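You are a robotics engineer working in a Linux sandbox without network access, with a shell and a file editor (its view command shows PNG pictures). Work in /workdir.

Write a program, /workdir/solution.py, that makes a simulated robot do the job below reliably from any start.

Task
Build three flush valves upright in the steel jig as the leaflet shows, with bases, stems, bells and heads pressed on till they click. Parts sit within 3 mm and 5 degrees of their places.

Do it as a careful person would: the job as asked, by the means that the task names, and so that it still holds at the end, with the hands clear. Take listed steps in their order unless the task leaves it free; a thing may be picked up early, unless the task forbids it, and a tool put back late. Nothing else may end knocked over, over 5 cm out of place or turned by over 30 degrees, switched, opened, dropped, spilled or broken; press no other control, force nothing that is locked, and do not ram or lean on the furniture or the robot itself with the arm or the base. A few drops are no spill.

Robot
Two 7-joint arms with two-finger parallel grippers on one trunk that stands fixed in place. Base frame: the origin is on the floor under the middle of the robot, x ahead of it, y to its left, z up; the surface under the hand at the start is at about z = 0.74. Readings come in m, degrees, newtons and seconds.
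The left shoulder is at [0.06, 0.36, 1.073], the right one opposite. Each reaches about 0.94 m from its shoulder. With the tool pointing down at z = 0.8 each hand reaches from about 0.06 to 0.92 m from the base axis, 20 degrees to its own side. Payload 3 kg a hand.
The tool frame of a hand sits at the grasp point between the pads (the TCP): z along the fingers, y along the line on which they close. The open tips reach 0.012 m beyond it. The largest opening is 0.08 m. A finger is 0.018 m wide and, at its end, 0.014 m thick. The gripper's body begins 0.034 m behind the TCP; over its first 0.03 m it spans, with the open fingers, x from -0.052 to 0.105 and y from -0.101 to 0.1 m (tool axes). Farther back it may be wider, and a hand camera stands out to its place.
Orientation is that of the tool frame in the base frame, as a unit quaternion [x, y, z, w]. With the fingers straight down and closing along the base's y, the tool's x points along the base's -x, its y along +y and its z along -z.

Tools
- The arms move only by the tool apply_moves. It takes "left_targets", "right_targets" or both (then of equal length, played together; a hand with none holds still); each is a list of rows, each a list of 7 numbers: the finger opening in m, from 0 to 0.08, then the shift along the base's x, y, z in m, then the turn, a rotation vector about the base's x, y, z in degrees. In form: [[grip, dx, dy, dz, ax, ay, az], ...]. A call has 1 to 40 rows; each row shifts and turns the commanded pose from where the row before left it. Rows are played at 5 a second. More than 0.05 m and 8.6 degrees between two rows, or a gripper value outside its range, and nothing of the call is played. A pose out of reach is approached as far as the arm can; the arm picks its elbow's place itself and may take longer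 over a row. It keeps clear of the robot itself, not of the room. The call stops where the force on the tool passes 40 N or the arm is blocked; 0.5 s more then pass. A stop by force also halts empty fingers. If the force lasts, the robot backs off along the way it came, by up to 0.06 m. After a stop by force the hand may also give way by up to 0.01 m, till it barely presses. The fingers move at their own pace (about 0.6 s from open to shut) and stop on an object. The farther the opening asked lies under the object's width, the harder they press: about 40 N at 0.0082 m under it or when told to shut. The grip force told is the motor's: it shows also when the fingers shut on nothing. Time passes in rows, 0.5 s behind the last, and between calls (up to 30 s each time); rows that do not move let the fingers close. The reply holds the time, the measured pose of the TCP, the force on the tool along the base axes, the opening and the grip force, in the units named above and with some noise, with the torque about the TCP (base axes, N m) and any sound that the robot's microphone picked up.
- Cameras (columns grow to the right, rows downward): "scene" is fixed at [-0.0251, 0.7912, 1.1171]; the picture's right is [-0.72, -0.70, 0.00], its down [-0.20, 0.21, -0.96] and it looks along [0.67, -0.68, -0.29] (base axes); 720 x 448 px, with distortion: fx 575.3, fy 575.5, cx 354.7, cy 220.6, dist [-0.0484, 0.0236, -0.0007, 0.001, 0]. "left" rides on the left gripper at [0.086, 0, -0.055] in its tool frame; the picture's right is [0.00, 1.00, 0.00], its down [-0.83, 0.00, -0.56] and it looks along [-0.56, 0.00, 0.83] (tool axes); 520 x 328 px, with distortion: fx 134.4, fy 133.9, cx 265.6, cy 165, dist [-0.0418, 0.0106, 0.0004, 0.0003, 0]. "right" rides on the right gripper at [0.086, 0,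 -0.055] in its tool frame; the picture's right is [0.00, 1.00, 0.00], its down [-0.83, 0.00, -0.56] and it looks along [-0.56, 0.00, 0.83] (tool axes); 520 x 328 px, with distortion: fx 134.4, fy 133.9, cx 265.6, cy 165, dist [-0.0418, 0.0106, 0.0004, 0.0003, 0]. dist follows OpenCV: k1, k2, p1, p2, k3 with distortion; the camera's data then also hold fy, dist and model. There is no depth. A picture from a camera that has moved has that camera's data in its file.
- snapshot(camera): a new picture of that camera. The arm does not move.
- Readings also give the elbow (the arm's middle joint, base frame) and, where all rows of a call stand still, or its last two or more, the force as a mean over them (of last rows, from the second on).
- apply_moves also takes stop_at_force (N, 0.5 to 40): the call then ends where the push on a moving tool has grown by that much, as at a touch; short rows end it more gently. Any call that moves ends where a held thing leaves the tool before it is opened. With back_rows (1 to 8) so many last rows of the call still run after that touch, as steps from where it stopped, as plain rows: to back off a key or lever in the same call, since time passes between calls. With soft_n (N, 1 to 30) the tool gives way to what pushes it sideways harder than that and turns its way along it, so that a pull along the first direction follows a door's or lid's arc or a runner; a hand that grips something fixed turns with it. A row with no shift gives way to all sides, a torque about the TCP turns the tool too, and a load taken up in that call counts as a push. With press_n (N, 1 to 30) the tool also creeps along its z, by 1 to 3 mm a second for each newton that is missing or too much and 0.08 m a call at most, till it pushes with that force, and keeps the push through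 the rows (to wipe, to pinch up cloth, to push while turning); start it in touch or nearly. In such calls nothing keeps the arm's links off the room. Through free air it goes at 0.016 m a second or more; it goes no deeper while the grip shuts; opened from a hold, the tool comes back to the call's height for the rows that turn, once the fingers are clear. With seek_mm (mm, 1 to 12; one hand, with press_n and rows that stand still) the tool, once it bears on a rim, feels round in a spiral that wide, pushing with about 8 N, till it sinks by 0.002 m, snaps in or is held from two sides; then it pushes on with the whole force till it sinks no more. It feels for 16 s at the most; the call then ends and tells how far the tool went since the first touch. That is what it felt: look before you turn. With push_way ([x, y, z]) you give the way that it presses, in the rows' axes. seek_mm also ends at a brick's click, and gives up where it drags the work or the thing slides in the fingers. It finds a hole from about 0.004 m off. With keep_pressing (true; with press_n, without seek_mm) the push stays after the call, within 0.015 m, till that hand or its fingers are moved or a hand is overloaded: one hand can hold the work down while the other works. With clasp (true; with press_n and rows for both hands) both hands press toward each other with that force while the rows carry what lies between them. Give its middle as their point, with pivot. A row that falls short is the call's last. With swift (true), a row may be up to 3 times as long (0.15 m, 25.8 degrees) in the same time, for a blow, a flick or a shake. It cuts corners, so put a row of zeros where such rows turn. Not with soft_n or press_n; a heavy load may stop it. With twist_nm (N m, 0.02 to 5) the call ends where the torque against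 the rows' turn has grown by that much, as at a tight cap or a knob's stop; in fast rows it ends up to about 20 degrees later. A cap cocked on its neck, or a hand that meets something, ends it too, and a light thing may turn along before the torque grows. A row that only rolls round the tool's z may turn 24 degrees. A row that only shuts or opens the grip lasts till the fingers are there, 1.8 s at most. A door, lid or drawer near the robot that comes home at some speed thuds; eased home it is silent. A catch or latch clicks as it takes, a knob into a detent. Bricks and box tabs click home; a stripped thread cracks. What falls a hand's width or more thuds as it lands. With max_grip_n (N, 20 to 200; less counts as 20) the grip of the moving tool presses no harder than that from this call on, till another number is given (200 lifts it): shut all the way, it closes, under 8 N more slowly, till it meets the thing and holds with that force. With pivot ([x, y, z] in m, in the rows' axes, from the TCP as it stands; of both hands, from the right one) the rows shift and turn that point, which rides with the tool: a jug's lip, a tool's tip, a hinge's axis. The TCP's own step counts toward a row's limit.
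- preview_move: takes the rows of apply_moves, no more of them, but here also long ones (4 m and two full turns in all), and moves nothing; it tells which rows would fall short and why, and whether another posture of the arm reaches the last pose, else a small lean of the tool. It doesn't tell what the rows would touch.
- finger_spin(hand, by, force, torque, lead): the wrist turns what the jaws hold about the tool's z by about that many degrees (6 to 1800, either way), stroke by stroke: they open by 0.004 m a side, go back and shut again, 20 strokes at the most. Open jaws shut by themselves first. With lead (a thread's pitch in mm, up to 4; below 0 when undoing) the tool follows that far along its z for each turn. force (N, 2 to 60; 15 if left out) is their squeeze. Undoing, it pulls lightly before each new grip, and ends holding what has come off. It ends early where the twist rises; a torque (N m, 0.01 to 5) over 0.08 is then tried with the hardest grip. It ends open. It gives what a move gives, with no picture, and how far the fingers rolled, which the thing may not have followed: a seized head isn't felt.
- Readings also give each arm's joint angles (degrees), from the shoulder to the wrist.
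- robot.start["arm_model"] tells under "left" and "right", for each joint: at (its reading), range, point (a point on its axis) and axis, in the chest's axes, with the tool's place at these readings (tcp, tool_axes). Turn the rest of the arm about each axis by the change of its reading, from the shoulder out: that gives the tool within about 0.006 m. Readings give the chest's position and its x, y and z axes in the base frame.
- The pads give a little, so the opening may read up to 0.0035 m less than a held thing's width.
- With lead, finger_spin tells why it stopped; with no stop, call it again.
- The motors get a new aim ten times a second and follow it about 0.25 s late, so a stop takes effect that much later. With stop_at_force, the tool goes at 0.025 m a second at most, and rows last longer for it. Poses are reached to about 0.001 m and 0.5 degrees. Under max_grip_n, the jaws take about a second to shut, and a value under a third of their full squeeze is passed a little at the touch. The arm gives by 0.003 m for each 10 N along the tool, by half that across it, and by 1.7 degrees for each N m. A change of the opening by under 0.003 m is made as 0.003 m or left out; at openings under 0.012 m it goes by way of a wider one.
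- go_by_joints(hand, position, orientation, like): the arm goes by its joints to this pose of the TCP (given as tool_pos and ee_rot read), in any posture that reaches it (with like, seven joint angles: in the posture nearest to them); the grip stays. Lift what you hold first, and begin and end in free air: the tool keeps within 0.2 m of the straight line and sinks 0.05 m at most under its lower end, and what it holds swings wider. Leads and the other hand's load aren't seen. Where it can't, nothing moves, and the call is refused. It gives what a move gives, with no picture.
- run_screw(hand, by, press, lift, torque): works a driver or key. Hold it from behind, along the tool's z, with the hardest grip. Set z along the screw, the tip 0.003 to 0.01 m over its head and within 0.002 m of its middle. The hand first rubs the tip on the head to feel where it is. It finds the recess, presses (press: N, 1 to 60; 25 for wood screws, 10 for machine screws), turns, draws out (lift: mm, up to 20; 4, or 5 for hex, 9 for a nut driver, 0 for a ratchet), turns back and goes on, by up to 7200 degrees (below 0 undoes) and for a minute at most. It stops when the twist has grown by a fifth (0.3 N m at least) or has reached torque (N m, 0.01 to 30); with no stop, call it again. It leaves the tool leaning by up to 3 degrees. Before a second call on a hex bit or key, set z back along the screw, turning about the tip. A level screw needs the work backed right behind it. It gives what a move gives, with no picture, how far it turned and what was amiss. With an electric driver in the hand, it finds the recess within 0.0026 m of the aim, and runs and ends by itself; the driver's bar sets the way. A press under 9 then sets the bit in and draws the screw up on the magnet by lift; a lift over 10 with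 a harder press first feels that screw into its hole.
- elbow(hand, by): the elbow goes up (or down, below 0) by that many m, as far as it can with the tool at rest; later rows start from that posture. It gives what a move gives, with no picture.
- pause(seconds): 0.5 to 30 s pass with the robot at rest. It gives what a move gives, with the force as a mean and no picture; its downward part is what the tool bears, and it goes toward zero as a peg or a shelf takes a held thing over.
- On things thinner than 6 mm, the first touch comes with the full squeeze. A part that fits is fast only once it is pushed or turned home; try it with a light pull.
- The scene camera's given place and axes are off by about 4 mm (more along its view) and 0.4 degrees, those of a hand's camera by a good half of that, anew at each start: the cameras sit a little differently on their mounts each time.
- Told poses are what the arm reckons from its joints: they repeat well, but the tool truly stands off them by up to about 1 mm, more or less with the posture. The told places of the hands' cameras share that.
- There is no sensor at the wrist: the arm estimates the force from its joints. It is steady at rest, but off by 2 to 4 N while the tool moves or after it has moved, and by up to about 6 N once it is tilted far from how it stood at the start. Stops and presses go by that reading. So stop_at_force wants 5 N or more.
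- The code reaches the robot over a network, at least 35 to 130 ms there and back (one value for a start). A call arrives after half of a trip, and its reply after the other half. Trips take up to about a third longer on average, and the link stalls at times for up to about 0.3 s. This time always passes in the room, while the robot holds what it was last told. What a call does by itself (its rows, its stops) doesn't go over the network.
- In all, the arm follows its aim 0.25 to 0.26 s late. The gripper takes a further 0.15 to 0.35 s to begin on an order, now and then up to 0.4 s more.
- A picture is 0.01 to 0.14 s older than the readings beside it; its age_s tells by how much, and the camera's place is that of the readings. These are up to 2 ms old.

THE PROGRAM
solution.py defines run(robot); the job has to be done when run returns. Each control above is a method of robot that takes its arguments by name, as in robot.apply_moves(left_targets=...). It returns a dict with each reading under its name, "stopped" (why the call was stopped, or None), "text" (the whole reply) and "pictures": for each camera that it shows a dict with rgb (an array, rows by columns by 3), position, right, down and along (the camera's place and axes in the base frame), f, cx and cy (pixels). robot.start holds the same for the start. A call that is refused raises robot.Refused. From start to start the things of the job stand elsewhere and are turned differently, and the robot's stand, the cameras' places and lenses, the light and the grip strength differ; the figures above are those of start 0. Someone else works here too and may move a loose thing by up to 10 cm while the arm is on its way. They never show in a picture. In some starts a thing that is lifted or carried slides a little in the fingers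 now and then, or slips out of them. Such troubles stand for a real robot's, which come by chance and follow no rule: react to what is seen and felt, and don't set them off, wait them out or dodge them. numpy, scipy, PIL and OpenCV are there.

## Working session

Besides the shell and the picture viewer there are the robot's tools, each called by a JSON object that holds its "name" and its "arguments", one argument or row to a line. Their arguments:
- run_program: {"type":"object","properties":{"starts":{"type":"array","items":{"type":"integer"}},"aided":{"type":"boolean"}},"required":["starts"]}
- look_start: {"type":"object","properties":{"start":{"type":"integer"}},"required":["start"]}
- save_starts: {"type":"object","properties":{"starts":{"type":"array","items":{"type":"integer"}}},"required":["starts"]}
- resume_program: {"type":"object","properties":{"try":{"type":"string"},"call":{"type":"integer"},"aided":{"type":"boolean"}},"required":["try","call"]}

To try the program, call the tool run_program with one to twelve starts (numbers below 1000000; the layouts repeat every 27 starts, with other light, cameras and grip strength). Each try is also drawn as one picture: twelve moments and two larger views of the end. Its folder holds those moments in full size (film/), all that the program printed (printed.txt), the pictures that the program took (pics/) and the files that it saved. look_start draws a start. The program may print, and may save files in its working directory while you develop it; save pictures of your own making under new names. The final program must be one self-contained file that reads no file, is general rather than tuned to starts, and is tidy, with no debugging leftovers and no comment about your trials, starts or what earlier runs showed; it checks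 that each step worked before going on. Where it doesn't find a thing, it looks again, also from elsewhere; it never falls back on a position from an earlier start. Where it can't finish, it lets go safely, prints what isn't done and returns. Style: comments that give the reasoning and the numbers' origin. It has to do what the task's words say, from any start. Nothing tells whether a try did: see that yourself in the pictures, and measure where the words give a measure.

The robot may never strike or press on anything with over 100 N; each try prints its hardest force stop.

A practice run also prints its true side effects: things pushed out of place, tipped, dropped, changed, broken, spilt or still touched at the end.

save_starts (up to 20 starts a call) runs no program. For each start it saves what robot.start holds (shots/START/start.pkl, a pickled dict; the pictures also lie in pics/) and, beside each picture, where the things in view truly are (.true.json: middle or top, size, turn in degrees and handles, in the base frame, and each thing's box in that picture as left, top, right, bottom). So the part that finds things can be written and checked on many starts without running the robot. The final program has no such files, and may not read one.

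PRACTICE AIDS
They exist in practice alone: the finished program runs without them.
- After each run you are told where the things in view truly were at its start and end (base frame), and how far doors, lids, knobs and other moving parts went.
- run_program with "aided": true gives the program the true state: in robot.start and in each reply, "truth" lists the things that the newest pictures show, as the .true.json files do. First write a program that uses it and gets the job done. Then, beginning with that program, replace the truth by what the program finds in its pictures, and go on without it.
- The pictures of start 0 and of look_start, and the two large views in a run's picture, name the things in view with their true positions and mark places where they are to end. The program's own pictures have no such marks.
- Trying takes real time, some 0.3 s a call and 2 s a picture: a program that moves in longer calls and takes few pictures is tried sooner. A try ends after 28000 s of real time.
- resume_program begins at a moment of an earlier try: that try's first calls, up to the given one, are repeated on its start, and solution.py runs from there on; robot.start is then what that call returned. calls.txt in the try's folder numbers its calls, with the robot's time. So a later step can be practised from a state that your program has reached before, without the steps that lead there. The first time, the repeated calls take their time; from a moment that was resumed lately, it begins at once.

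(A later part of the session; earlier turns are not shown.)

```bash
cd /workdir && cat src/n_scene.py src/c_parts.py
```

```text
# ---------------------------------------------------------------- knowing the bench

# For each kind, in mm: the height of its foot above the bench when home; how far above that it is let go, since the
# fingers reach no deeper; where on the way down it first meets its seat; where its push fit begins; and the squeeze.
Seat = namedtuple("Seat", "height drop entry fit squeeze")
SEATS = {kind: Seat(*np.array(numbers) * MM) for kind, numbers in {
    WASHER: (58, 7, 7, 0, 3), BASE: (15.5, 0, 50, 5, 20), SEAL: (70, 35, 35, 0, 3),
    STEM: (69, 0, 6, 6, 20), BELL: (91, 0, 218, 12, 20), HEAD: (279.5, 0, 29, 19, 20)}.items()}
UNDER = {SEAL: BASE, STEM: BASE, BELL: STEM, HEAD: STEM}        # what a part goes into or onto, if not the jig

# Survey poses: x and y from the jig, yaw of the hand. Differing yaws let the fit tell a camera's own error from the scene.
SURVEY = {"right": [(-0.2, -0.35, 0), (0, -0.55, 0), (0.15, -0.52, 90), (0.22, -0.33, 90), (0.22, -0.33, 170), (-0.05, -0.3, 60),
                    (0.02, -0.32, 0), (0.2, -0.42, 0), (0.15, -0.25, -60), (-0.1, -0.15, -90), (0.02, -0.1, 0)],
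          "left": [(-0.08, 0.34, 0), (0.1, 0.34, 0), (0.05, 0.25, -90), (0.05, 0.2, 30), (-0.05, 0.05, 0)]}
FURNITURE = {"right": [(RIGHT_MAT, (-0.018, -0.32)), (LEAFLET, (0.165, 0)), (TRAY, (0.222, -0.66))], "left": [(LEFT_MAT, (-0.021, 0.32))]}
SEARCH = [(x, y, 0) for x in (-0.05, 0.25) for y in (0, -0.3, 0.3, -0.6, 0.6)]      # from the jig; they cover the bench


class Bench:
    """Where everything is, and the looking that keeps this true."""

    def __init__(self, robot):
        self.robot, self.world = robot, World()
        self.arms = self.world.arms = [Arm(robot, "left"), Arm(robot, "right")]
        self.jig, self.loose, self.built, self.refuted, self.lost = None, [], {}, [], set()

    # ------------------------------------------------------------ bookkeeping

    def add(self, part):
        self.loose.append(part)
        self.world.things.append(part)

    def remove(self, part):
        self.loose.remove(part)
        self.world.things.remove(part)

    def install(self, kind, socket):
        self.built[kind, socket] = Thing(kind, self.seat(kind, socket))
        self.world.things.append(self.built[kind, socket])

    def lacking(self):
        """How many parts of each kind are unaccounted for, the large kinds first."""
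        known = [thing.shape for thing in self.world.things + [arm.held for arm in self.arms if arm.held]]
        return {kind: 3 - known.count(kind) for kind in (BELL, STEM, BASE, SEAL, WASHER, HEAD) if known.count(kind) < 3}

    def doubts(self, part):
        """How often such a part was thought to lie just there, and could not be had."""
        return sum(part.shape is ghost.shape and apart(part.shape, part.pose, ghost.pose) < 0.008 for ghost in self.refuted)

    def seat(self, kind, socket):
        """Where a part belongs, with a head's loop pointing right along the jig."""
        return self.jig.pose @ pose([0, socket * MM, SEATS[kind].height], turn(Z, -90))

    def under(self, kind, socket):
        return self.built.get((UNDER.get(kind), socket), self.jig)

    def lying_at(self, seat):
        """The loose part that lies on this socket, as a list of one or none."""
        return [part for part in self.loose if norm((part.middle - pos(seat))[:2]) < 0.05][:1]

    def open_sockets(self, kind):
        """The sockets that are ready for a part of this kind, those farthest from its mat first."""
        earlier = KINDS[:KINDS.index(kind)]
        order = SOCKETS if kind in (STEM, BELL, HEAD) else SOCKETS[::-1]
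        return [s for s in order if (kind, s) not in self.built and all((other, s) in self.built for other in earlier)]

    def spots(self, centre, half, step=0.007, margin=0):
        """Grid points on the bench, which reaches from 0.24 m before the jig to the wall, and 0.8 m to its sides."""
        spots = grid(centre, half, step)
        x, y, _ = (spots - pos(self.jig.pose)).T
        return spots[(x > margin - 0.24) & (x < 0.46 - margin) & (np.abs(y) < 0.8 - margin)]

    def planner(self):
        return Planner(self.world, self.loose, self.spots(pos(self.jig.pose), (0.45, 0.8), 0.03, 0.055))

    # ------------------------------------------------------------ placing the cameras

    def use(self, arm):
        """Park the other arm. If this one is in its way, this one makes room first."""
        for other in self.arms:
            if other is not arm and not other.parked:
                try:
                    other.go_home(self.world)
                except Hindrance:
                    if not arm.in_free_air(self.world):
                        raise
                    arm.go_home(self.world)
                    other.go_home(self.world)

    def looks(self, arm, places, height):
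        """Pictures from above these points, each with the hand at a yaw; from higher up or nearer where that must be."""
        self.use(arm)
        for point, yaw in places:
            reach = (point - arm.points[0]) * [1, 1, 0]
            point = (arm.points[0] + reach * min(1, 0.76 / norm(reach))) * [1, 1, 0]
            if arm.reach(self.world, pose(point + np.outer(np.arange(height, 1.2, 0.03), Z), turn(Z, yaw) @ DOWN)):
                yield arm.look()

    def look_around(self, point, distance, height, count=2, yaws=(-60, 50, 0, 110, -120, 170)):
        """Pictures of a point from several sides, by the arm that is at work if it is about as near as the other."""
        arm = min(self.arms, key=lambda arm: norm(arm.points[0] - point) + 0.12 * arm.parked)
        views = list(itertools.islice(self.looks(arm, [(point - distance * turn(Z, yaw) @ X, yaw) for yaw in yaws], height), count))
        if len(views) < 2:
            raise Hindrance("the hand finds no place to look from")
        return views

    def post(self, holder, seat):
        """Send the idle arm to watch a part go to its seat. The holder's own camera lies in the plane of its pads,
        so a slide in that plane shows best along the line on which they close."""
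        arm, part = next(arm for arm in self.arms if arm is not holder), holder.part
        yaw, dip, distance, roll = np.reshape(np.meshgrid(np.arange(0, 360, 15), (10, 25, 40), (0.2, 0.25, 0.3), (-90, 90)), (4, -1))
        sights = turn(Z, yaw) @ turn(Y, 90 + dip) @ turn(Z, roll)
        eyes = pos(part.pose) + 0.03 * Z - distance[:, None] * axis(sights)
        poses = pose(eyes, sights @ turn(X, -14)) @ inv(CAMERA)             # tipped, to have the part clear of the fingers
        points = carry(part.pose, part.shape.dots[::19])
        hidden = np.any([thing.hides(np.tile(points, (len(eyes), 1)), np.repeat(eyes, len(points), 0))
                         for thing in self.world.things + [holder.hand]], 0).reshape(len(eyes), -1).mean(1)
        cost = 2 * hidden - np.abs(axis(sights) @ axis(holder.pose, 1)) + 3 * distance + 0.1 * best_postures(arm, self.world, poses)[1]
        holder.body = np.vstack([holder.body - [0, 0, down, 0] for down in np.linspace(0, part.pose[2, 3] - seat[2, 3], 6)])
        arm.reach(self.world, poses[np.argsort(cost)])
        note("post", arm, holder)

    # ------------------------------------------------------------ finding

    def find_jig(self):
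        views = [arm.first_view for arm in self.arms] + [View(self.robot.start["pictures"]["scene"], Mount(3, 0.4))]
        for arm in self.arms:
            arm.line(shifted(arm.pose, (1.12 - pos(arm.pose)[2]) * Z))
        for enough, x, y in ((0.42, 0.55, -0.05), (0.38, 0.7, -0.15), (0.34, 0.7, 0.15), (0.3, 0.45, 0.1)):
            jig = find_furniture(JIG, (0.64, -0.04), 0.2, [0], views)
            if jig.support > enough:
                return jig
            views += self.look_around(np.array([x, y, TABLE]), 0.05, 1.06)
        raise Trouble("the jig is nowhere to be seen")

    def survey(self):
        """Find the jig, the furniture and all parts, and learn how the hands' cameras sit."""
        world, views = self.world, {}
        world.floor = 1.01                      # nothing is known yet: stay above the leaflet and a standing stem
        self.jig = self.find_jig()
        middle = pos(self.jig.pose)
        world.things.append(self.jig)
        world.wall = middle[0] + 0.46
        for arm in self.arms:
            views[arm] = list(self.looks(arm, [(middle + [x, y, 0], yaw) for x, y, yaw in SURVEY[arm.side]], 1.05))
            arm.mount.align(views[arm], arm.pads)
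            fit([self.jig], views[arm], (), (6, 4, 3), STANDING, [arm.mount])
            for shape, at in FURNITURE[arm.side]:
                world.things.append(find_furniture(shape, middle[:2] + at, 0.05, [-4, 0, 4], nearest(views[arm], middle + [*at, 0], 5), world.things))
            spots = self.spots(middle + [0.1, 0.35 * arm.sign, 0], 0.45)
            for kind in (BASE, SEAL, WASHER) if arm.side == "left" else (BELL, STEM, HEAD):
                for part in find_parts(kind, 3, spots, views[arm], world.things):
                    self.add(part)
            self.follow_up(next(t for t in world.things if t.shape is FURNITURE[arm.side][0][0]), views[arm])
            arm.mount.clarity = np.median([0.6] + [part.support for part in self.loose[-9:]])
        world.things.append(Thing(CLOTH, next(t.pose for t in world.things if t.shape is TRAY)))
        world.floor = TABLE
        for arm in self.arms[::-1]:
            views[arm] += self.looks(arm, [(middle + 0.02 * arm.sign * Y, yaw * arm.sign) for yaw in (-90, 10, 60)], 0.91)
        fit([self.jig] + self.loose, sum(views.values(), []), world.things, (4, 3, 2, 2),
            [STANDING] + [at_rest(part) for part in self.loose], [arm.mount for arm in self.arms], 2)

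    def perches(self, kind, socket):
        """Rough poses of a part that was let go over a socket."""
        tilts = np.array([np.eye(3)] + [turn(way, 12) for way in (X, -X, Y, -Y)])
        spins = turn(Z, np.arange(0, 1 if kind.round else 360, 15))
        heights = np.outer(np.arange(0, SEATS[kind].drop + SEATS[kind].fit + 0.004, 0.004), Z)
        return self.seat(kind, socket) @ pose(heights[:, None, None], tilts[:, None] @ spins).reshape(-1, 4, 4)

    def inspect(self, kind, socket):
        """Look closely at a ring that was let go over its seat, and count it as in, or as loose."""
        seat, under = self.seat(kind, socket), self.under(kind, socket)
        views = self.look_around(pos(seat), -0.03, 0.88)
        for part in find_perched(kind, self.perches(kind, socket), views, self.world.things):
            seen = Thing(under.shape, under.pose)
            fit([level(part), seen], views, self.world.without(under).things + [part, seen], (3, 2, 2), [at_rest(part), doubt_of([1] * 3, [0.1] * 3)])
            off = pos(part.pose) - carry(seen.pose @ inv(under.pose), pos(seat)[None])[0]
            note("inspect", part, views, off)
            # A washer has 2.3 mm of play in its recess, and one that has missed it rides on the rim, where the fingers
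            # can get it; so each vain grip speaks for its being home. A seal can miss only by staying on the cage.
            play = 0.0025 + 0.0015 * self.doubts(part)
            if part.support > 0.3 and off[2] < 0.008 and (kind is SEAL or norm(off[:2]) < play):
                return self.install(kind, socket)
            if part.support > 0.3:
                return self.add(part)
        return None

    def follow_up(self, mat, views):
        """Fit a mat anew, knowing what stands on it. If it has been pushed, look for it farther off."""
        known, yaw = self.world.without(mat).things, np.degrees(rotvec(rot(mat.pose))[2])
        for half, turns in ((0.016, np.arange(-2, 3, 2)), (0.11, np.arange(-20, 21, 5))):
            probe = find_furniture(mat.shape, pos(mat.pose), half, yaw + turns, nearest(views, mat.middle, 5) or views, known)
            note("furniture", mat, probe)
            if probe.seen > 300 and probe.support > 0.42:
                mat.pose = probe.pose
            if probe.seen < 300 or probe.support > 0.42:
                break

    def review(self, point, least=0.65):
        """Look around a point: check what should be there, and find the parts that are lacking."""
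        stems_in = all((STEM, socket) in self.built for socket in SOCKETS)      # a loose one might stand in the way
        try:
            views = self.look_around(point, 0.08, 0.98 if stems_in else 1.05, 6, (170, 100, 45, 0, -45, -100))
        except Hindrance:
            return
        for thing in [thing for thing in self.world.things if norm((thing.middle - point)[:2]) < 0.22]:
            if thing.shape in (LEFT_MAT, RIGHT_MAT):
                self.follow_up(thing, views)
            elif thing in self.loose:
                probe = Thing(thing.shape, thing.pose)
                fit([probe], views, self.world.without(thing).things, (4, 3, 2))
                note("check", thing, probe, views)
                if probe.seen > 50 and (probe.support < 0.33 or apart(thing.shape, probe.pose, thing.pose) > 0.005 or not colour_suits(probe, views)):
                    self.remove(thing)
        for kind, count in self.lacking().items():
            found = find_parts(kind, count, self.spots(point, 0.25), views, self.world.things)
            for socket in self.open_sockets(kind):
                if norm((pos(self.seat(kind, socket)) - point)[:2]) < 0.25:
                    found += find_perched(kind, self.perches(kind, socket), views, self.world.things)
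            for part in sorted(found, key=lambda part: -part.support)[:count]:
                note("found", part, views)
                if part.support > least * views[0].mount.clarity + 0.05 * self.doubts(part):
                    self.add(part)

    def search(self, point):
        """Review the bench, outward from a point, till nothing is lacking; the second round is less choosy."""
        self.review(point)
        places = sorted(pos(self.jig.pose) + SEARCH, key=lambda place: norm((place - point)[:2]))
        for least, place in itertools.product((0.65, 0.47), places):
            if not self.lacking().keys() - self.lost:
                return
            self.review(place, least)
        self.lost |= self.lacking().keys()
def tube(inner, outer, foot, top, at=(0, 0)):
    return Turned([inner, foot, outer, foot, outer, top, inner, top], at)


class Kind(Shape):
    """A kind of part. `core` lists balls (x, y, z, radius in mm) inside its outline, `rests` the ways it can lie
    (tilt and spin in degrees, and mm between its lowest point and the bench), `lays` the ways to put it down."""

    def __init__(self, name, pieces, step, core, rests, lays=((0, 0),)):
        super().__init__(name, pieces, step)
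        self.core = np.array(core) * MM
        spine = np.linspace([0, 0, 0], [0, 0, self.high[2]], int(self.high[2] / 0.012) + 2)
        self.skin = np.vstack([np.column_stack([spine, -self.distance(spine, True)]), np.pad(self.dots[::3], ((0, 0), (0, 1)))])
        self.rests, self.lays = [self.lying(*rest) for rest in rests], [self.lying(*lay, 0) for lay in lays]

    def lying(self, tilt, spin, lift):
        R = turn(Y, tilt) @ turn(Z, spin)
        height = TABLE + lift * MM - (self.dots @ R.T)[:, 2].min()
        return pose([*-(R @ self.core[0, :3])[:2], height], R)


def ring(radius, height, size):
    return [(*turn(Z, a)[:2, 0] * radius, height, size) for a in range(0, 360, 60)]


# The parts and the furniture, in mm, as measured in close pictures. A part's frame lies in its foot, z up.
WASHER = Kind("washer", [tube(24, 32.2, 0.3, 5.7)], 6, ring(28, 3, 4), [(0, 0, 3), (0, 0, 16)])
SEAL = Kind("seal", [Turned([6.3, 0.4, 28.2, 0.4, 28.8, 3.5, 6, 3.5])], 6, ring(14, 2, 12), [(0, 0, 3), (0, 0, 18)])
BASE = Kind("base", [Turned([19.5, 0, 23.2, 0, 23.2, 51.2, 39, 51.2, 39, 54, 19.5, 54]),
                     Turned([30.9, 71.5, 39.1, 71.5, 39.1, 75.2, 34.2, 75.2, 34.2, 83.1, 30.9, 83.1])], 7,
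            [(0, 0, 34, 23), (0, 0, 12, 13), (0, 0, 56, 22)] + ring(28, 60, 9)[::2], [(0, 0, 4), (180, 0, 3), (90, 0, 3), (73, 0, 3)], [(0, 0), (73, 0)])
STEM = Kind("stem", [Turned([0, 0, 4.8, 0, 4.8, 4.8, 9.9, 4.8, 9.9, 26.3, 29.5, 26.3, 29.5, 28, 26.6, 29.6, 26.6, 87, 11.8, 87,
                             11.8, 238, 9.5, 238, 9.5, 100, 0, 100])], 6,
            [(0, 0, 57, 27), (0, 0, 150, 12), (0, 0, 226, 12), (0, 0, 188, 12), (0, 0, 112, 12), (0, 0, 12, 10)],
            [(tilt, 0, 4) for tilt in range(0, 90, 4)] + [(tilt, 0, lift) for tilt in range(88, 113, 4) for lift in (1, 10)], [(95.7, 0)])
BELL = Kind("bell", [Turned([37.3, 0, 38.7, 0, 38.7, 12.6, 34.4, 14.3, 33.4, 92, 33, 102, 30.2, 109, 23, 115.1, 15, 118.6,
                             12.5, 118.6, 12.5, 114, 24, 109, 30, 98, 32, 10])], 6,
            [(0, 0, 58, 33), (0, 0, 30, 32), (0, 0, 88, 30)], [(0, 0, 4), (10, 0, 4), (180, 0, 3), (93, 0, 3), (83, 0, 3), (103, 0, 3)], [(0, 0), (93.8, 0)])
HEAD = Kind("head", [Turned([12.3, 1.5, 15.2, 1.5, 15.2, 28.5, 10.3, 28.5, 10.3, 27.3, 12.3, 27.3]), Rod((16, 0, 4.3), (46.1, 0, 4.3), 2.35),
                     Rod((46.1, 0, 4.3), (46.1, 0, 26.2), 2.35), Rod((46.1, 0, 26.2), (16, 0, 26.2), 2.35)], 4,
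            [(0, 0, 14, 14), (45, 0, 15, 3), (30, 0, 25, 3), (30, 0, 5, 3)],
            [(4, 0, 4), (18, 0, 3), (-12, 0, 4), (90, 74, 3), (90, -74, 3)], [(0, 0), (90, 74), (90, -74)])
TURNED_OVER = pose([0, 0, 0.03], turn(X, 180))                  # a head looks the same either way up
KINDS = (WASHER, BASE, SEAL, STEM, BELL, HEAD)

SOCKETS, ROWS = (110, 0, -110), (97, 0, -97)
JIG = Shape("jig", [Block((-54.3, -159.4, 0), (54.3, 159.4, 12))]
            + [Turned([25, 12, 36.7, 12, 36.7, 60.2, 34.4, 60.2, 34.4, 57.8, 25, 57.8], (0, y)) for y in SOCKETS], 9)
LEFT_MAT = Shape("left mat", [Block((-164.7, -140, 0), (155.3, 140, 6))] + [piece for y in ROWS for piece in (
    Turned([0, 6, 28, 6, 28, 16, 22.3, 16, 22.3, 19, 0, 19], (-102, y)), tube(7, 24, 6, 18, (0, y)), tube(24, 30.1, 6, 25, (105.5, y)))], 12)
RIGHT_MAT = Shape("right mat", [Block((-167, -140, 0), (153, 140, 6))] + [piece for y in ROWS for piece in (
    Turned([0, 6, 10.5, 6, 10.5, 14, 0, 14], (-113, y + 9)), tube(11.2, 19.4, 6, 33.3, (109, y)))], 10)
LEAFLET = Shape("leaflet", [Block((0, -210, 0), (2, 210, 302), 29.5, (0, 0, 4)), Block((0, -210, 0), (193, 210, 3))], 15)
TRAY = Shape("tray", [Block((-170, -138, 0), (170, -134, 60)), Block((-170, 134, 0), (170, 138, 60)),
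                      Block((-170, -134, 0), (-166, 134, 60)), Block((166, -134, 0), (170, 134, 60))], 15)
CLOTH = Shape("cloth", [Turned([0, 0, 115, 0, 115, 95, 75, 170, 0, 170], (-15, -15))], 50)     # heaped in the tray
BODY = Shape("robot", [Turned([0, 0, 150, 0, 150, 800, 0, 800])]
             + [Turned([0, 0, 80, 0, 80, 400, 0, 400], (60, y)) for y in (-360, 360)], 50)    # trunk and shoulders, from the bench up
```

```bash
cd /workdir && cat src/f_find.py src/e_fit.py
```

```text
# ---------------------------------------------------------------- finding things

def grid(centre, half, step):
    """Points of a level grid about a centre."""
    x, y = np.meshgrid(*[np.arange(-h, h + step / 2, step) for h in np.broadcast_to(half, 2)])
    return np.column_stack([x.ravel(), y.ravel(), 0 * x.ravel()]) + [centre[0], centre[1], 0]


def nearest(views, point, count):
    """The views that show a point in the most detail."""
    shown = [view for view in views if view.project(point[None])[3][0]]
    return sorted(shown, key=lambda view: norm(view.eye - point) / view.focal[0])[:count]


def find_furniture(shape, centre, half, yaws, views, known=()):
    """The best place for something that stands flat on the bench, within `half` of the centre."""
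    poses = pose(grid(centre, half, 0.008)[:, None] + TABLE * Z, turn(Z, yaws)).reshape(-1, 4, 4)
    best = poses[np.argsort(-scan(shape, poses, views))[:40]]
    tries = []
    while len(best) and len(tries) < 6:
        tries.append(Thing(shape, best[0]))
        fit(tries[-1:], views, known, (8, 6, 4, 2), STANDING)
        best = best[norm(pos(best) - pos(best[0])) > 0.009]
    return max(tries, key=lambda thing: thing.support)


def room(points, views):
    """Radius of the largest ball at each point that covers no bare bench; one picture may err."""
    return np.sort([view.room(points) for view in views], 0)[1]


def misfit(points, radius, views, known):
    """How badly a ball at each point suits the outlines in the pictures; infinite where it can't be at all."""
    free = room(points, views)
    bad = np.where((free >= radius - 9 * MM) & (free < np.inf), np.minimum(np.abs(free - radius), 0.008), np.inf)
    for thing in known:
        alive = np.flatnonzero(bad < np.inf)
        bad[alive[thing.distance(points[alive], 0.035, False) < radius - 11 * MM]] = np.inf
    return bad


def possible_poses(kind, spots, views, known):
    """Resting poses at these spots whose core lies inside the outlines in the pictures, the snuggest first."""
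    found, costs = [], []
    for rest in kind.rests:
        core = carry(rest, kind.core[:, :3])
        at = spots[misfit(spots + core[0], kind.core[0, 3], views, known) < np.inf]
        reach = 0 if kind.round and abs(rest[2, 2]) > 0.999 else norm(core[:, :2]).max()
        if reach:
            # A part's thickest place has the most room around; the rim of some large blind area has not.
            around = np.max([room(at + core[0] + 0.012 * way, views) for way in (X, -X, Y, -Y)], 0)
            at = at[np.argsort(around - room(at + core[0], views))[:200]]
        turns = turn(Z, np.linspace(0, 360, int(2 * np.pi * reach / 0.009) + 1, endpoint=False))
        i, k = np.divmod(np.arange(len(at) * len(turns)), len(turns))
        cost = misfit(at + core[0], kind.core[0, 3], views, ())[i]
        for ball, radius in zip(core[1:], kind.core[1:, 3]):
            cost += misfit(at[i] + (turns @ ball)[k], radius, views, known)
            i, k, cost = (a[cost < np.inf] for a in (i, k, cost))
        found.append(pose(at[i], turns[k]) @ rest)
        costs.append(cost)
    return np.concatenate(found)[np.argsort(np.concatenate(costs))]


def overlap(a, b):
    """Whether two things claim the same place."""
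    inside = b.distance(carry(a.pose, a.shape.dots[::3]), solid=True) < -4 * MM
    return isinstance(b.shape, Kind) and (inside.mean() > 0.15 or norm(a.middle - b.middle) < 0.7 * min(a.shape.high[1], b.shape.high[1]))


def colour_suits(thing, views):
    """Seals are orange and washers dark; their round outlines alone are too much like other rings."""
    points = carry(thing.pose, thing.shape.core[:, :3])
    sights = [(view, view.project(points)) for view in views]
    hue = np.concatenate([view.hue.ravel()[index[shown]] - np.median(view.mount.bench) for view, (_, _, index, shown) in sights])
    light = np.concatenate([view.rgb.reshape(-1, 3)[index[shown], 1] / np.percentile(view.rgb[::8, ::8, 1], 70) for view, (_, _, index, shown) in sights])
    if thing.shape is SEAL:
        return np.mean(hue > 0.5) > 0.4
    return thing.shape is not WASHER or np.mean((light < 0.6) & (hue < 0.5)) > 0.4


def apart(kind, poses, T):
    """How far each pose is from T, measured at the part's ends."""
    half = max(kind.high[1], kind.high[2] / 2)
    marks = np.array([[0, 0, -half], [0, 0, half], [0 if kind.round else kind.high[0], 0, 0]]) + kind.middle[2] * Z
    return norm(carry(poses, marks) - carry(T, marks)).max(-1)


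def distinct(kind, poses, count, gap):
    """The first poses of a list that are not near an earlier one."""
    kept = []
    while len(poses) and len(kept) < count:
        kept.append(poses[0])
        poses = poses[apart(kind, poses, poses[0]) > gap]
    return np.array(kept)


def polish(kind, poses, views, spreads=(4, 3, 2, 1.5)):
    """Jolt each pose about and keep what scores best. The poses come back best first."""
    rng, scale = np.random.default_rng(0), np.array([1, 1, 0.5, *np.array([0.5, 0.5, 1]) / kind.radius]) * MM
    for spread in spreads:
        jolts = rng.normal(size=(20, 6)) * scale * spread
        jolts[0] = 0
        middles = carry(poses, kind.middle[None])
        turns = Rotation.from_rotvec(jolts[:, 3:]).as_matrix() @ rot(poses)[:, None]
        tries = pose(middles + jolts[:, :3] - turns @ kind.middle, turns)
        scores = scan(kind, tries.reshape(-1, 4, 4), views).reshape(len(poses), -1)
        poses = tries[np.arange(len(poses)), scores.argmax(1)]
    return poses[np.argsort(-scores.max(1))]


def unclaimed(kind, poses, things):
    """Those of the poses that don't put a part where one of these things is."""
    for thing in things:
        poses = poses[np.mean(thing.distance(carry(poses, kind.core[:, :3])) < 6 * MM, 1) < 0.3]
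    return poses


def best_fits(kind, poses, count, views, known):
    """Up to `count` well-supported parts, found one after the other from rough poses."""
    poses, found = poses[np.argsort(-scan(kind, poses, views, 5))], []
    for _ in range(count + 3):
        if not len(poses) or sum(thing.support > 0.6 for thing in found) >= count:
            break
        rough = distinct(kind, poses, 30, 0.006 + 0.06 * kind.radius)
        tries = [Thing(kind, T) for T in distinct(kind, unclaimed(kind, polish(kind, rough, views), found), 7, 0.003 + 0.1 * kind.radius)]
        for thing in tries:
            fit([thing], nearest(views, thing.middle, 8), known + found, (5, 4, 3, 2))
        sound = [t for t in tries if t.support > 0.3 and colour_suits(t, views) and not any(overlap(t, other) for other in known + found)]
        if sound:
            found.append(level(max(sound, key=lambda thing: thing.support)))
        poses = unclaimed(kind, poses, found[-1:] if sound else tries + [Thing(kind, T) for T in rough[:5]])
    found.sort(key=lambda thing: -thing.support)
    return found[:count]


def find_parts(kind, count, spots, views, known):
    return best_fits(kind, possible_poses(kind, spots, views, known)[:15000], count, views, known)


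def find_perched(kind, poses, views, known):
    """The part, if it is near one of these poses in a seat."""
    tries = [Thing(kind, T) for T in distinct(kind, poses[np.argsort(-scan(kind, poses, views))], 4, 0.005)]
    for thing in tries:
        fit([thing], views, known, (5, 4, 3, 2))
    return sorted((thing for thing in tries if colour_suits(thing, views)), key=lambda thing: -thing.support)[:1]


def refind(part, views, known, doubt):
    """The best fit near where a part is thought to be.

    Mostly it has not moved, so the first try is held close. But one bar of a loop or one rim is easily taken for the
    next, so more tries start from the best of many poses that the doubt allows; they must be clearly better to win."""
    kind = part.shape
    jolts = np.random.default_rng(0).multivariate_normal(np.zeros(6), 2 * np.linalg.inv(doubt), 3000)
    jolts[:, 3:] -= kind.round * np.outer(jolts[:, 3:] @ axis(part.pose), axis(part.pose))
    poses = about(part.middle, twist(jolts)) @ part.pose
    tries = [Thing(kind, T) for T in [part.pose, part.pose, *distinct(kind, poses[np.argsort(-scan(kind, poses, views))], 4, 0.003)]]
    for thing in tries:
        strayed = np.r_[thing.middle - part.middle, rotvec(rot(thing.pose) @ rot(part.pose).T)]
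        fit([thing], views, known, (5, 4, 3, 2, 2), doubt * (16 if thing is tries[0] else 1), strayed=strayed)
    best = max(tries, key=lambda thing: thing.support - 0.05 * (thing is not tries[0]) - min(0.04, 4 * apart(kind, thing.pose, part.pose)))
    note("tries", best, tries)
    return best


def level(part):
    """A round part that rests nearly upright stands on its flat foot, which is surer than any fit of its tilt."""
    if part.shape.round and angle(axis(part.pose), Z) < (5 if part.shape in (WASHER, SEAL) else 3):
        part.pose = pose(part.middle - part.shape.middle)
    return part


def at_rest(part):
    """The doubt about a part on the bench: it may have shifted and turned, but hardly risen or tipped."""
    tip = 0.2 if angle(axis(part.pose), Z) < 0.5 and part.shape.round else 2
    return doubt_of((5, 5, 1.5), np.degrees(np.array([tip, tip, 7]) * MM / part.shape.radius))


def in_hand(part, tool):
    """The doubt about a held part: it may slide and turn in the plane of the pads, and a head about its sleeve too."""
    spin = 1 if part.shape.round else 5
    return doubt_of((4, 1, 4), (1.5, 5, spin), rot(tool), pos(tool) - part.middle)
# ---------------------------------------------------------------- fitting shapes to pictures

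def doubt_of(shifts, turns, axes=np.eye(3), lever=np.zeros(3)):
    """How far a fit may stray, in mm and degrees along these axes, as the stiffness of a spring that holds it.

    The spring acts `lever` away from the thing's middle."""
    frames = block_diag(axes, axes)
    frames[3:, :3] = np.cross(lever, axes.T).T
    return frames @ np.diag(np.r_[np.multiply(shifts, MM), np.radians(turns)] ** -2.0) @ frames.T


FREE = doubt_of((20, 20, 20), (17, 17, 17))
STANDING = doubt_of((50, 50, 0.01), (0.001, 0.001, 12))


def visible_edges(thing, views, others=(), thin=1):
    """For each view that shows the thing: the view, and the unhidden edge points and tangents in the thing's frame."""
    eyes = np.array([view.eye for view in views])
    points, tangents, normals, faces = thing.shape.outline(thing.local(eyes), [view.focal[0] for view in views], thin)
    for view, p, face in zip(views, points, faces):
        face &= view.project(carry(thing.pose, p))[3]
    which = np.nonzero(faces)
    starts, seen = carry(thing.pose, points[which] + 1.2 * MM * normals[which]), np.ones(len(which[0]), bool)
    for other in [thing] + [o for o in others if o is not thing]:
        seen[seen] = ~other.hides(starts[seen], eyes[which[0][seen]])
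    faces[which] = seen
    return [(view, p[f], t[f]) for view, p, t, f in zip(views, points, tangents, faces) if f.sum() > 5]


def fit(things, views, others=(), reaches=(8, 4, 2), doubt=FREE, mounts=(), thin=1, strayed=np.zeros(6)):
    """Move the things (and the cameras on these mounts) till their edges lie on those in the pictures.

    Each stage looks for edges within its reach in mm and takes a few robust Gauss-Newton steps.
    `strayed` is how far the things begin from where they are expected."""
    count = 6 * (len(things) + len(mounts))
    slot = {id(x): slice(6 * i, 6 * i + 6) for i, x in enumerate([*things, *mounts])}
    stiffness = block_diag(*np.broadcast_to(doubt, (len(things), 6, 6)), *[m.doubt for m in mounts])
    state = np.concatenate([strayed] * len(things) + [m.error - m.expected for m in mounts])
    for reach in reaches:
        edges = [visible_edges(thing, views, others, thin) for thing in things]
        for _ in range(3):
            H, b = stiffness.copy(), -stiffness @ state
            for thing, seen in zip(things, edges):
                for view, points, tangents in seen:
                    points = carry(thing.pose, points)
                    offset, strength, slope, q, width = view.measure(points, tangents @ rot(thing.pose).T, reach * MM)
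                    J = np.zeros((len(q), count))
                    g = slope @ rot(view.pose).T
                    J[:, slot[id(thing)]] = np.hstack([g, np.cross(points - thing.middle, g)])
                    if id(view.mount) in slot:
                        J[:, slot[id(view.mount)]] = -np.hstack([slope, np.cross(q, slope)])
                    # An edge is good to half a pixel and the model to 0.7 mm; neighbouring points err alike.
                    variance = 4 * (0.25 + (0.7 * MM * norm(slope)) ** 2)
                    weight = strength ** 2 / (strength ** 2 + 4) / (1 + (offset / (0.35 * width)) ** 2) ** 2 / variance
                    H += J.T @ (J * weight[:, None])
                    b += J.T @ (weight * offset)
            for thing in things:
                if thing.shape.round:           # the pictures say nothing about a spin about its own axis
                    spin = np.r_[0, 0, 0, axis(thing.pose)]
                    H[slot[id(thing)], slot[id(thing)]] += 1e8 * np.outer(spin, spin)
            step = np.linalg.solve(H, b)
            state += step
            for thing in things:
                thing.pose = about(thing.middle, twist(step[slot[id(thing)]])) @ thing.pose
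            for mount in mounts:
                mount.error = mount.expected + state[slot[id(mount)]]
    for thing, seen in zip(things, edges):
        thing.support, thing.seen = support(thing, seen)


def support(thing, edges):
    """The share of a thing's visible edges that the pictures bear out, and how many points that rests on."""
    hits = [np.zeros(0)]
    for view, points, tangents in edges:
        offset, strength, slope, _, _ = view.measure(carry(thing.pose, points), tangents @ rot(thing.pose).T, 2 * MM)
        hits.append(strength ** 2 / (strength ** 2 + 1.5) * np.exp(-0.5 * offset ** 2 / (0.4 + (0.6 * MM * norm(slope)) ** 2)))
    hits = np.concatenate(hits)
    return hits.sum() / (len(hits) + 10), len(hits)


def scan(shape, poses, views, thin=3):
    """A rough score for each of many poses: how well the shape's outline agrees with the pictures' edges."""
    total, count = np.zeros(len(poses)), np.full(len(poses), 30.0)
    for view, i in itertools.product(views, range(0, len(poses), 500)):
        T = poses[i:i + 500]
        points, tangents, _, faces = shape.outline(carry(inv(T), view.eye[None])[:, 0], view.focal[0], thin)
        which = np.nonzero(faces)
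        q, pixels, index, shown = view.project(carry(T, points)[which])
        n = view.across(q, pixels, (tangents @ np.swapaxes(rot(T), 1, 2))[which])
        total[i:i + 500] += np.bincount(which[0], dot(view.rough_edges[index], doubled(n)) * shown, len(T))
        count[i:i + 500] += np.bincount(which[0], shown, len(T))
    return total / count
```

```bash
cd /workdir && cat src/a_base.py src/b_shape.py src/d_view.py
```

```text
import contextlib
import copy
import functools
import itertools
import re
from collections import namedtuple
from types import SimpleNamespace

import cv2
import numpy as np
from scipy import ndimage
from scipy.linalg import block_diag
from scipy.sparse.csgraph import dijkstra
from scipy.spatial import cKDTree
from scipy.spatial.distance import cdist
from scipy.spatial.transform import Rotation

X, Y, Z = np.eye(3)
MM = 0.001
TABLE = 0.74                                    # bench top, from the task
DOWN = np.diag([-1.0, 1.0, -1.0])               # tool axes with the fingers straight down
OPEN = 0.08                                     # largest finger opening


# ---------------------------------------------------------------- geometry

def norm(v):
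    return np.linalg.norm(v, axis=-1)


def unit(v):
    return v / np.maximum(norm(v), 1e-12)[..., None]


def dot(a, b):
    return np.einsum("...i,...i->...", a, b)


def turn(axis, degrees):
    """Rotation matrix (or matrices) about a unit axis."""
    return Rotation.from_rotvec(np.asarray(axis) * np.asarray(degrees, float)[..., None], degrees=True).as_matrix()


def rotvec(R):
    return Rotation.from_matrix(R).as_rotvec()


def angle(a, b):
    return np.degrees(np.arccos(np.clip(dot(a, b), -1, 1)))


def frame(z, x=(0.8, 0.36, 0.48)):
    """Axes with the given z and with x as near to the given x as can be."""
    z = unit(np.asarray(z, float))
    y = unit(np.cross(z, x))
    return np.stack([np.cross(y, z), y, z], -1)


def pose(p, R=np.eye(3)):
    """Homogeneous pose (or poses)."""
    p, R = np.asarray(p, float), np.asarray(R, float)
    T = np.zeros(np.broadcast_shapes(p.shape[:-1], R.shape[:-2]) + (4, 4))
    T[..., :3, :3], T[..., :3, 3], T[..., 3, 3] = R, p, 1
    return T


def pos(T):
    return T[..., :3, 3]


def rot(T):
    return T[..., :3, :3]


def axis(T, i=2):
    return T[..., :3, i]


def inv(T):
    R = np.swapaxes(rot(T), -1, -2)
    return pose(-np.einsum("...ij,...j->...i", R, pos(T)), R)


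def carry(T, points):
    """Points (n, 3) moved by a pose, or by each of many poses."""
    return points @ np.swapaxes(rot(T), -1, -2) + pos(T)[..., None, :]


def shifted(T, d):
    return pose(pos(T) + d, rot(T))


def twist(d):
    """The pose (or poses) of a small shift and rotation vector."""
    return pose(d[..., :3], Rotation.from_rotvec(d[..., 3:]).as_matrix())


def about(point, motion):
    """The motion, made about a point instead of the origin."""
    return pose(point) @ motion @ pose(-point)
# ---------------------------------------------------------------- shapes

class Turned:
    """A piece turned about an upright axis. Its profile lists radius, height, ... in mm, counter-clockwise."""

    CELL, RIM = 0.5 * MM, 0.05

    def __init__(self, profile, at=(0, 0)):
        self.corners = np.reshape(profile, (-1, 2)) * MM
        self.at = np.array([*at, 0]) * MM
        (_, foot), (radius, top) = self.corners.min(0), self.corners.max(0)
        self.low, self.high = self.at + [-radius, -radius, foot], self.at + [radius, radius, top]
        self.origin = np.array([0, foot - self.RIM])
        self.size = np.array([radius + self.RIM, top - foot + 2 * self.RIM])
        wall = np.zeros(np.round(self.size / self.CELL).astype(int)[::-1] + 1, np.uint8)
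        cv2.fillPoly(wall, [np.round((self.corners - self.origin) / self.CELL).astype(np.int32)], 1)
        filled = np.maximum.accumulate(wall[:, ::-1], 1)[:, ::-1]
        self.tables = [((ndimage.distance_transform_edt(1 - m) - ndimage.distance_transform_edt(m) + m) * self.CELL)
                       .astype(np.float32) for m in (wall, filled)]

    def distance(self, p, solid):
        r, h = np.hypot(p[..., 0] - self.at[0], p[..., 1] - self.at[1]), p[..., 2] - self.origin[1]
        r0, h0 = np.minimum(r, self.size[0]), np.clip(h, 0, self.size[1])
        return self.tables[solid][(h0 / self.CELL + 0.5).astype(int), (r0 / self.CELL + 0.5).astype(int)] + np.hypot(r - r0, h - h0)

    def sides(self):
        """Start, run and outward normal of each side of the profile."""
        run = np.roll(self.corners, -1, 0) - self.corners
        return self.corners, run, unit(run[:, ::-1] * [1, -1])

    def edges(self, step):
        """Points on the rings, each with its tangent and the two faces that meet there (normal times width)."""
        corners, run, normals = self.sides()
        normals = normals * norm(run)[:, None]
        for (r, h), n1, n2 in zip(corners, np.roll(normals, 1, 0), normals):
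            if r > 0:
                for a in np.linspace(0, 2 * np.pi, max(8, int(2 * np.pi * r / step)), endpoint=False):
                    e = np.array([np.cos(a), np.sin(a), 0])
                    yield self.at + r * e + h * Z, np.cross(Z, e), n1[0] * e + n1[1] * Z, n2[0] * e + n2[1] * Z

    def flanks(self, step):
        """Circles whose outline lies wherever the line of sight grazes them: middle, axis, radius, normal of the profile."""
        for start, run, n in zip(*self.sides()):
            count = int(norm(run) / step + 0.6) * (n[0] > 0.2)
            for r, h in start + np.outer(np.arange(count) + 0.5, run) / max(count, 1):
                yield (*(self.at + h * Z), *Z, r, *n)


class Rod:
    """A round bar between two points, in mm."""

    def __init__(self, start, end, radius):
        self.start, self.run, self.radius = np.multiply(start, MM), np.subtract(end, start) * MM, radius * MM
        self.low, self.high = np.minimum(start, end) * MM - self.radius, np.maximum(start, end) * MM + self.radius

    def distance(self, p, solid):
        along = np.clip((p - self.start) @ self.run / dot(self.run, self.run), 0, 1)
        return norm(p - self.start - along[..., None] * self.run) - self.radius

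    def edges(self, step):
        return ()

    def flanks(self, step):
        for along in np.linspace(0, 1, int(norm(self.run) / step) + 3)[1:-1]:
            yield (*(self.start + along * self.run), *unit(self.run), self.radius, 1, 0)


class Block:
    """A box given by two corners in mm, leaning about its y axis if asked."""

    def __init__(self, low, high, lean=0, at=(0, 0, 0)):
        self.half = np.subtract(high, low) * MM / 2
        self.pose = pose(np.array(at) * MM, turn(Y, lean)) @ pose(np.add(high, low) * MM / 2)
        self.corners = carry(self.pose, self.half * list(itertools.product((-1, 1), repeat=3)))
        self.low, self.high = self.corners.min(0), self.corners.max(0)

    def distance(self, p, solid):
        d = np.abs((p - pos(self.pose)) @ rot(self.pose)) - self.half
        return norm(np.maximum(d, 0)) + np.minimum(d.max(-1), 0)

    def edges(self, step):
        for i, s1, s2 in itertools.product(range(3), (-1, 1), (-1, 1)):
            t, n1, n2 = np.roll(rot(self.pose).T, -i, 0) * [[1], [s1], [s2]]
            a, b, c = np.roll(self.half, -i)
            count = int(2 * a / step + 0.3)
            for k in range(count):
                yield pos(self.pose) + t * a * ((2 * k + 1) / count - 1) + n1 * b + n2 * c, t, n1 * 2 * c, n2 * 2 * b

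    def flanks(self, step):
        return ()


class Shape:
    """A rigid form made of pieces. `step` is the spacing of the points at which its edges are looked for."""

    def __init__(self, name, pieces, step):
        self.name, self.pieces = name, pieces
        self.low, self.high = np.min([p.low for p in pieces], 0), np.max([p.high for p in pieces], 0)
        self.middle, self.radius = (self.low + self.high) / 2, norm(self.high - self.low) / 2
        self.round = all(isinstance(p, Turned) and not p.at.any() for p in pieces)
        self.edges = np.array([e for p in pieces for e in p.edges(step * MM)])
        self.edges = self.edges[self.distance(self.edges[:, 0]) > -MM]
        self.flanks = np.reshape([(*f, side) for p in pieces for f in p.flanks(step * MM) for side in (-1, 1)], (-1, 10))
        self.dots = self.outline(Y[None], 1)[0][0]          # points all over its surface

    def distance(self, p, solid=False):
        return np.min([piece.distance(p, solid) for piece in self.pieces], 0)

    def outline(self, eyes, focal, thin=1):
        """The edges seen from each eye: points, tangents, outward normals, and which of them show.

        A crease counts only where both its faces are over 2.5 pixels wide; else it blurs into the next edge."""
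        point, tangent, n1, n2 = np.swapaxes(self.edges[::thin], 0, 1)
        sight = eyes[:, None] - point
        wide1, wide2 = (dot(sight, n) / dot(sight, sight) * np.reshape(focal, (-1, 1)) for n in (n1, n2))
        n1, n2 = unit(n1), unit(n2)
        faces = (wide1 * wide2 < 0) | ((np.minimum(wide1, wide2) > 2.5) & (dot(n1, n2) < 0.75))

        middle, up, r, nr, nh, side = np.split(self.flanks[::thin], [3, 6, 7, 8, 9], 1)
        height = dot(eyes[:, None] - middle, up)[..., None]
        out = eyes[:, None] - middle - height * up
        graze = (r - nh * height / nr) / np.maximum(norm(out), 1e-6)[..., None]
        e = graze * unit(out) + side * np.sqrt(np.maximum(1 - graze ** 2, 0)) * np.cross(up, unit(out))
        flank = middle + r * e, nr * up - nh * e, nr * e + nh * up
        joined = [np.concatenate([np.broadcast_to(a, sight.shape), b], 1) for a, b in zip((point, tangent, unit(n1 + n2)), flank)]
        return *joined, np.concatenate([faces, np.abs(graze[..., 0]) < 1], 1)


class Thing:
    """A shape at a pose."""

    def __init__(self, shape, T):
        self.shape, self.pose, self.support = shape, T, 0.0

    @property
    def middle(self):
        return carry(self.pose, self.shape.middle[None])[0]

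    def local(self, points):
        return (points - pos(self.pose)) @ rot(self.pose)

    def distance(self, points, reach=0.05, solid=True):
        """Distance from the thing, its hollows counted as solid; beyond `reach` just that from its bounding box."""
        p = self.local(points)
        outside = np.maximum(np.abs(p - self.shape.middle) - (self.shape.high - self.shape.middle), 0)
        d = np.sqrt(dot(outside, outside))
        near = d < reach
        d[near] = self.shape.distance(p[near], solid)
        return d

    def hides(self, points, eye):
        """Whether the thing stands between each point and the eye, found by marching along the lines of sight."""
        p = self.local(points)
        way = self.local(eye) - p
        with np.errstate(divide="ignore", invalid="ignore"):
            a, b = (self.shape.low - p) / way, (self.shape.high - p) / way
        t, end = np.maximum(np.minimum(a, b).max(-1), 0), np.minimum(np.maximum(a, b).min(-1), 1)
        hidden, length, live = np.zeros(len(p), bool), norm(way), np.arange(len(p))
        for stride in 1.5 * MM * 1.12 ** np.arange(30):
            live = live[(t[live] < end[live]) & ~hidden[live]]
            if not len(live):
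                break
            d = self.shape.distance(p[live] + t[live, None] * way[live])
            hidden[live] = d <= 0
            t[live] += np.maximum(d, stride) / length[live]
        return hidden
# ---------------------------------------------------------------- pictures

class Mount:
    """What is learnt about one camera: how it really sits, which hue the bench has in its pictures, and how much
    support a true part gets in them."""

    def __init__(self, mm, degrees):
        self.doubt = doubt_of((mm, mm, 2 * mm), [degrees] * 3)
        self.expected = self.error = np.zeros(6)
        self.bench, self.clarity = [], 0.6

    def loosened(self):
        """A copy that may shift by what one arm's reckoning differs from the other's."""
        other = copy.copy(self)
        other.expected, other.doubt = self.error, doubt_of([1.5] * 3, [0.1] * 3)
        return other

    def align(self, views, pads):
        """The dark pads stand still in all pictures of an open hand. How far they show from where they should,
        at `pads` in the camera's frame, tells how the camera sits to the fingers."""
        grey, pixels = np.median([view.rgb.mean(2) for view in views], 0), views[0].lens(pads)
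        found = pixels.copy()
        for u, _ in itertools.product(found, range(3)):
            column, row = np.round(u).astype(int) - [19, 22]
            window = grey[row:row + 45, column:column + 39]
            dark, light = np.percentile(window, [10, 60])
            weight = np.clip((light - window) / (light - dark) * 2.5 - 0.75, 0, 1)
            blobs = ndimage.label(weight > 0)[0]
            weight *= blobs == np.argmax(np.bincount(blobs.ravel(), weight.ravel()))
            u[:] = np.add(ndimage.center_of_mass(weight)[::-1], [column, row])
        J = np.column_stack([(views[0].lens(carry(inv(twist(d)), pads)) - pixels).ravel() for d in np.eye(6) * 1e-4]) / 1e-4
        self.doubt = self.doubt + J.T @ J / 0.25 ** 2           # a blob's middle is good to a quarter of a pixel
        self.expected = self.error = np.linalg.solve(self.doubt, J.T @ (found - pixels).ravel() / 0.25 ** 2)


class View:
    """One picture, with the place it was taken from. `gap` is the finger opening, for a camera on a hand."""

    def __init__(self, picture, mount, gap=None):
        self.mount = mount
        axes = np.array([picture[k] for k in ("right", "down", "along")]).T
        self.told = pose(picture["position"], Rotation.from_matrix(axes).as_matrix())
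        self.focal = np.array([picture["f"], picture.get("fy", picture["f"])])
        self.centre = np.array([picture["cx"], picture["cy"]])
        self.dist = picture.get("dist", np.zeros(5))
        self.rgb = np.asarray(picture["rgb"])
        self.open = np.zeros(self.rgb.shape[:2], np.uint8)
        self.open[3:-3, 3:-3] = 1
        if gap is not None:
            self.blank_hand(gap)
        # This mix of the colours ignores shade, is the same for the green bench and the blue mats, and 0.12 higher for grey.
        self.hue = np.log(cv2.GaussianBlur(self.rgb.astype(np.float32), (0, 0), 0.8) + 4) @ np.float32([0.95, -0.63, -0.32])
        green = (self.rgb[::4, ::4] @ [-1.0, 2.0, -1.0])[self.open[::4, ::4] > 0]
        mount.bench.append(np.median(self.hue[::4, ::4][self.open[::4, ::4] > 0][green >= np.percentile(green, 92)]))

    def blank_hand(self, gap):
        """Leave out the palm, which fills the picture's lower edge, and the fingers."""
        self.open[int(self.centre[1] + 0.72 * self.focal[1]):] = 0
        for block in fingers(gap):
            hull = cv2.convexHull(self.lens(carry(inv(CAMERA), block.corners)).astype(np.int32))
            cv2.fillConvexPoly(self.open, hull, 0)
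            cv2.polylines(self.open, [hull], True, 0, 9)

    @property
    def pose(self):
        return self.told @ twist(self.mount.error)

    @property
    def eye(self):
        return pos(self.pose)

    def lens(self, q):
        """Pixels of points given in the camera's frame."""
        depth = np.maximum(q[..., 2], 1e-3)
        x, y = q[..., 0] / depth, q[..., 1] / depth
        k1, k2, p1, p2, k3 = self.dist
        r = np.minimum(x * x + y * y, 6)
        g = 1 + r * (k1 + r * (k2 + r * k3))
        return np.stack([x * g + 2 * p1 * x * y + p2 * (r + 2 * x * x), y * g + 2 * p2 * x * y + p1 * (r + 2 * y * y)], -1) * self.focal + self.centre

    def project(self, points):
        """Points in the camera's frame, their pixels, the flat index of these, and whether the picture shows them."""
        T = self.pose
        q = (points - pos(T)) @ rot(T)
        pixels = self.lens(q)
        rows, columns = self.open.shape
        index = (np.clip(pixels[..., 1], 0, rows - 1) + 0.5).astype(int) * columns + (np.clip(pixels[..., 0], 0, columns - 1) + 0.5).astype(int)
        return q, pixels, index, (q[..., 2] > 0.02) & (self.open.ravel()[index] > 0)

    def across(self, q, pixels, tangents):
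        """The direction in the picture that crosses each edge."""
        t = unit(self.lens(q + 1e-4 * tangents @ rot(self.pose)) - pixels)
        return np.stack([-t[..., 1], t[..., 0]], -1)

    def edges(self):
        """Edge strength at twice the resolution, as a vector of twice the edge's angle, and third the grain there.

        Projected on an expected direction, such vectors give zero on average for clutter and noise. They are taken
        in linear light, in which the lens has blurred the edges; else dark things would seem thinner than they are."""
        light = ((self.rgb.astype(np.float32) + 4) / 100) ** 2.2
        light = cv2.GaussianBlur(cv2.resize(light, None, fx=2, fy=2, interpolation=cv2.INTER_CUBIC), (0, 0), 0.9)
        gx, gy = cv2.Sobel(light, -1, 1, 0), cv2.Sobel(light, -1, 0, 1)
        vectors = cv2.GaussianBlur(np.dstack([(gx * gx - gy * gy).sum(2), 2 * (gx * gy).sum(2)]), (0, 0), 0.7)
        size, level = np.sqrt(np.hypot(vectors[..., 0], vectors[..., 1])) + 1e-9, np.maximum(light.mean(2), 0.005) ** 0.77
        return np.dstack([vectors / size[..., None], level * (2 * np.percentile((size / level)[::4, ::4], 30) + 0.1)])

    def rough_edges(self):
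        """The same, with all clear edges alike and smeared over a few pixels, for searching."""
        level = self.edges[..., :2] / (3 * self.edges[..., 2] + norm(self.edges[..., :2]))[..., None]
        return cv2.GaussianBlur(cv2.resize(level, None, fx=0.5, fy=0.5, interpolation=cv2.INTER_AREA), (0, 0), 1.5).reshape(-1, 2)

    def inland(self):
        """For each pixel, how far it is from the nearest one that shows bare bench or mat."""
        bare = cv2.medianBlur(((self.hue < np.median(self.mount.bench) + 0.055) & (self.open > 0)).astype(np.uint8), 3)
        _, labels, stats, _ = cv2.connectedComponentsWithStats(bare)
        bare[stats[labels, cv2.CC_STAT_AREA] < 300] = 0             # glimpses through a bore or a loop
        return cv2.distanceTransform(1 - bare, cv2.DIST_L2, 5).ravel()

    def room(self, points):
        """Radius of the largest ball at each point that would cover no bare bench; infinite where the point isn't shown."""
        q, _, index, shown = self.project(points)
        return np.where(shown, self.inland[index] * q[..., 2] / self.focal[0], np.inf)

    def measure(self, points, tangents, reach):
        """For each model edge: how many pixels off the picture has it, how strong it is, and how a shift would move it."""
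        q, pixels, _, shown = self.project(points)
        n = self.across(q, pixels, tangents)
        scale = self.focal[0] / np.maximum(q[:, 2], 0.02)
        width = np.clip(reach * scale, 1.5, 9)
        steps = np.linspace(-1, 1, 19)
        taps = (2 * (pixels[:, None] + (width[:, None] * steps)[..., None] * n[:, None]) + 0.5).astype(np.float32)
        found = cv2.remap(self.edges, taps, None, cv2.INTER_CUBIC)
        response, grain = dot(found[..., :2], doubled(n)[:, None]), np.maximum(found[:, 1:-1, 2], 1e-3)
        before, here, after = response[:, :-2], response[:, 1:-1], response[:, 2:]
        peaks = np.where((here >= before) & (here > after), np.maximum(here, 0) / grain, 0)
        i, k = np.arange(len(q)), np.argmax(peaks / (peaks + 4) * np.exp(-steps[1:-1] ** 2), 1)
        a, b, c = before[i, k], here[i, k], after[i, k]
        offset = width * (steps[k + 1] + (a - c) / np.minimum(a - 2 * b + c, -1e-9) / 18 * (peaks[i, k] > 0))
        slope = scale[:, None] * np.column_stack([n, -dot(n, q[:, :2]) * scale / self.focal[0]])
        return offset, peaks[i, k] * shown, slope, q, width


def doubled(n):
    return np.stack([n[..., 0] ** 2 - n[..., 1] ** 2, 2 * n[..., 0] * n[..., 1]], -1)


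CAMERA = pose([0.086, 0, -0.055], frame([-0.56, 0, 0.83], Y))       # in the tool's frame, from the task
PADS = np.array([[4.5, -42.6, -1], [4.5, 43, -1]]) * MM             # the middles of what it sees of the wide open pads


def fingers(gap):
    """Pad, shank and root of both fingers, as boxes in the tool's frame."""
    g = gap / 2 / MM
    spans = [(9, g, g + 14, -10, 12), (10, g + 4, g + 23, -21, -10), (11, g + 2, g + 27, -37, -21)]
    return [Block((-x, min(s * a, s * b), z0), (x, max(s * a, s * b), z1)) for x, a, b, z0, z1 in spans for s in (-1, 1)]


def hand_shape(gap):
    """The gripper, as far as it can hide things from the other arm's camera."""
    return Shape("hand", fingers(gap) + [Block((-25, -100, -113), (25, 100, -37))], 50)
```

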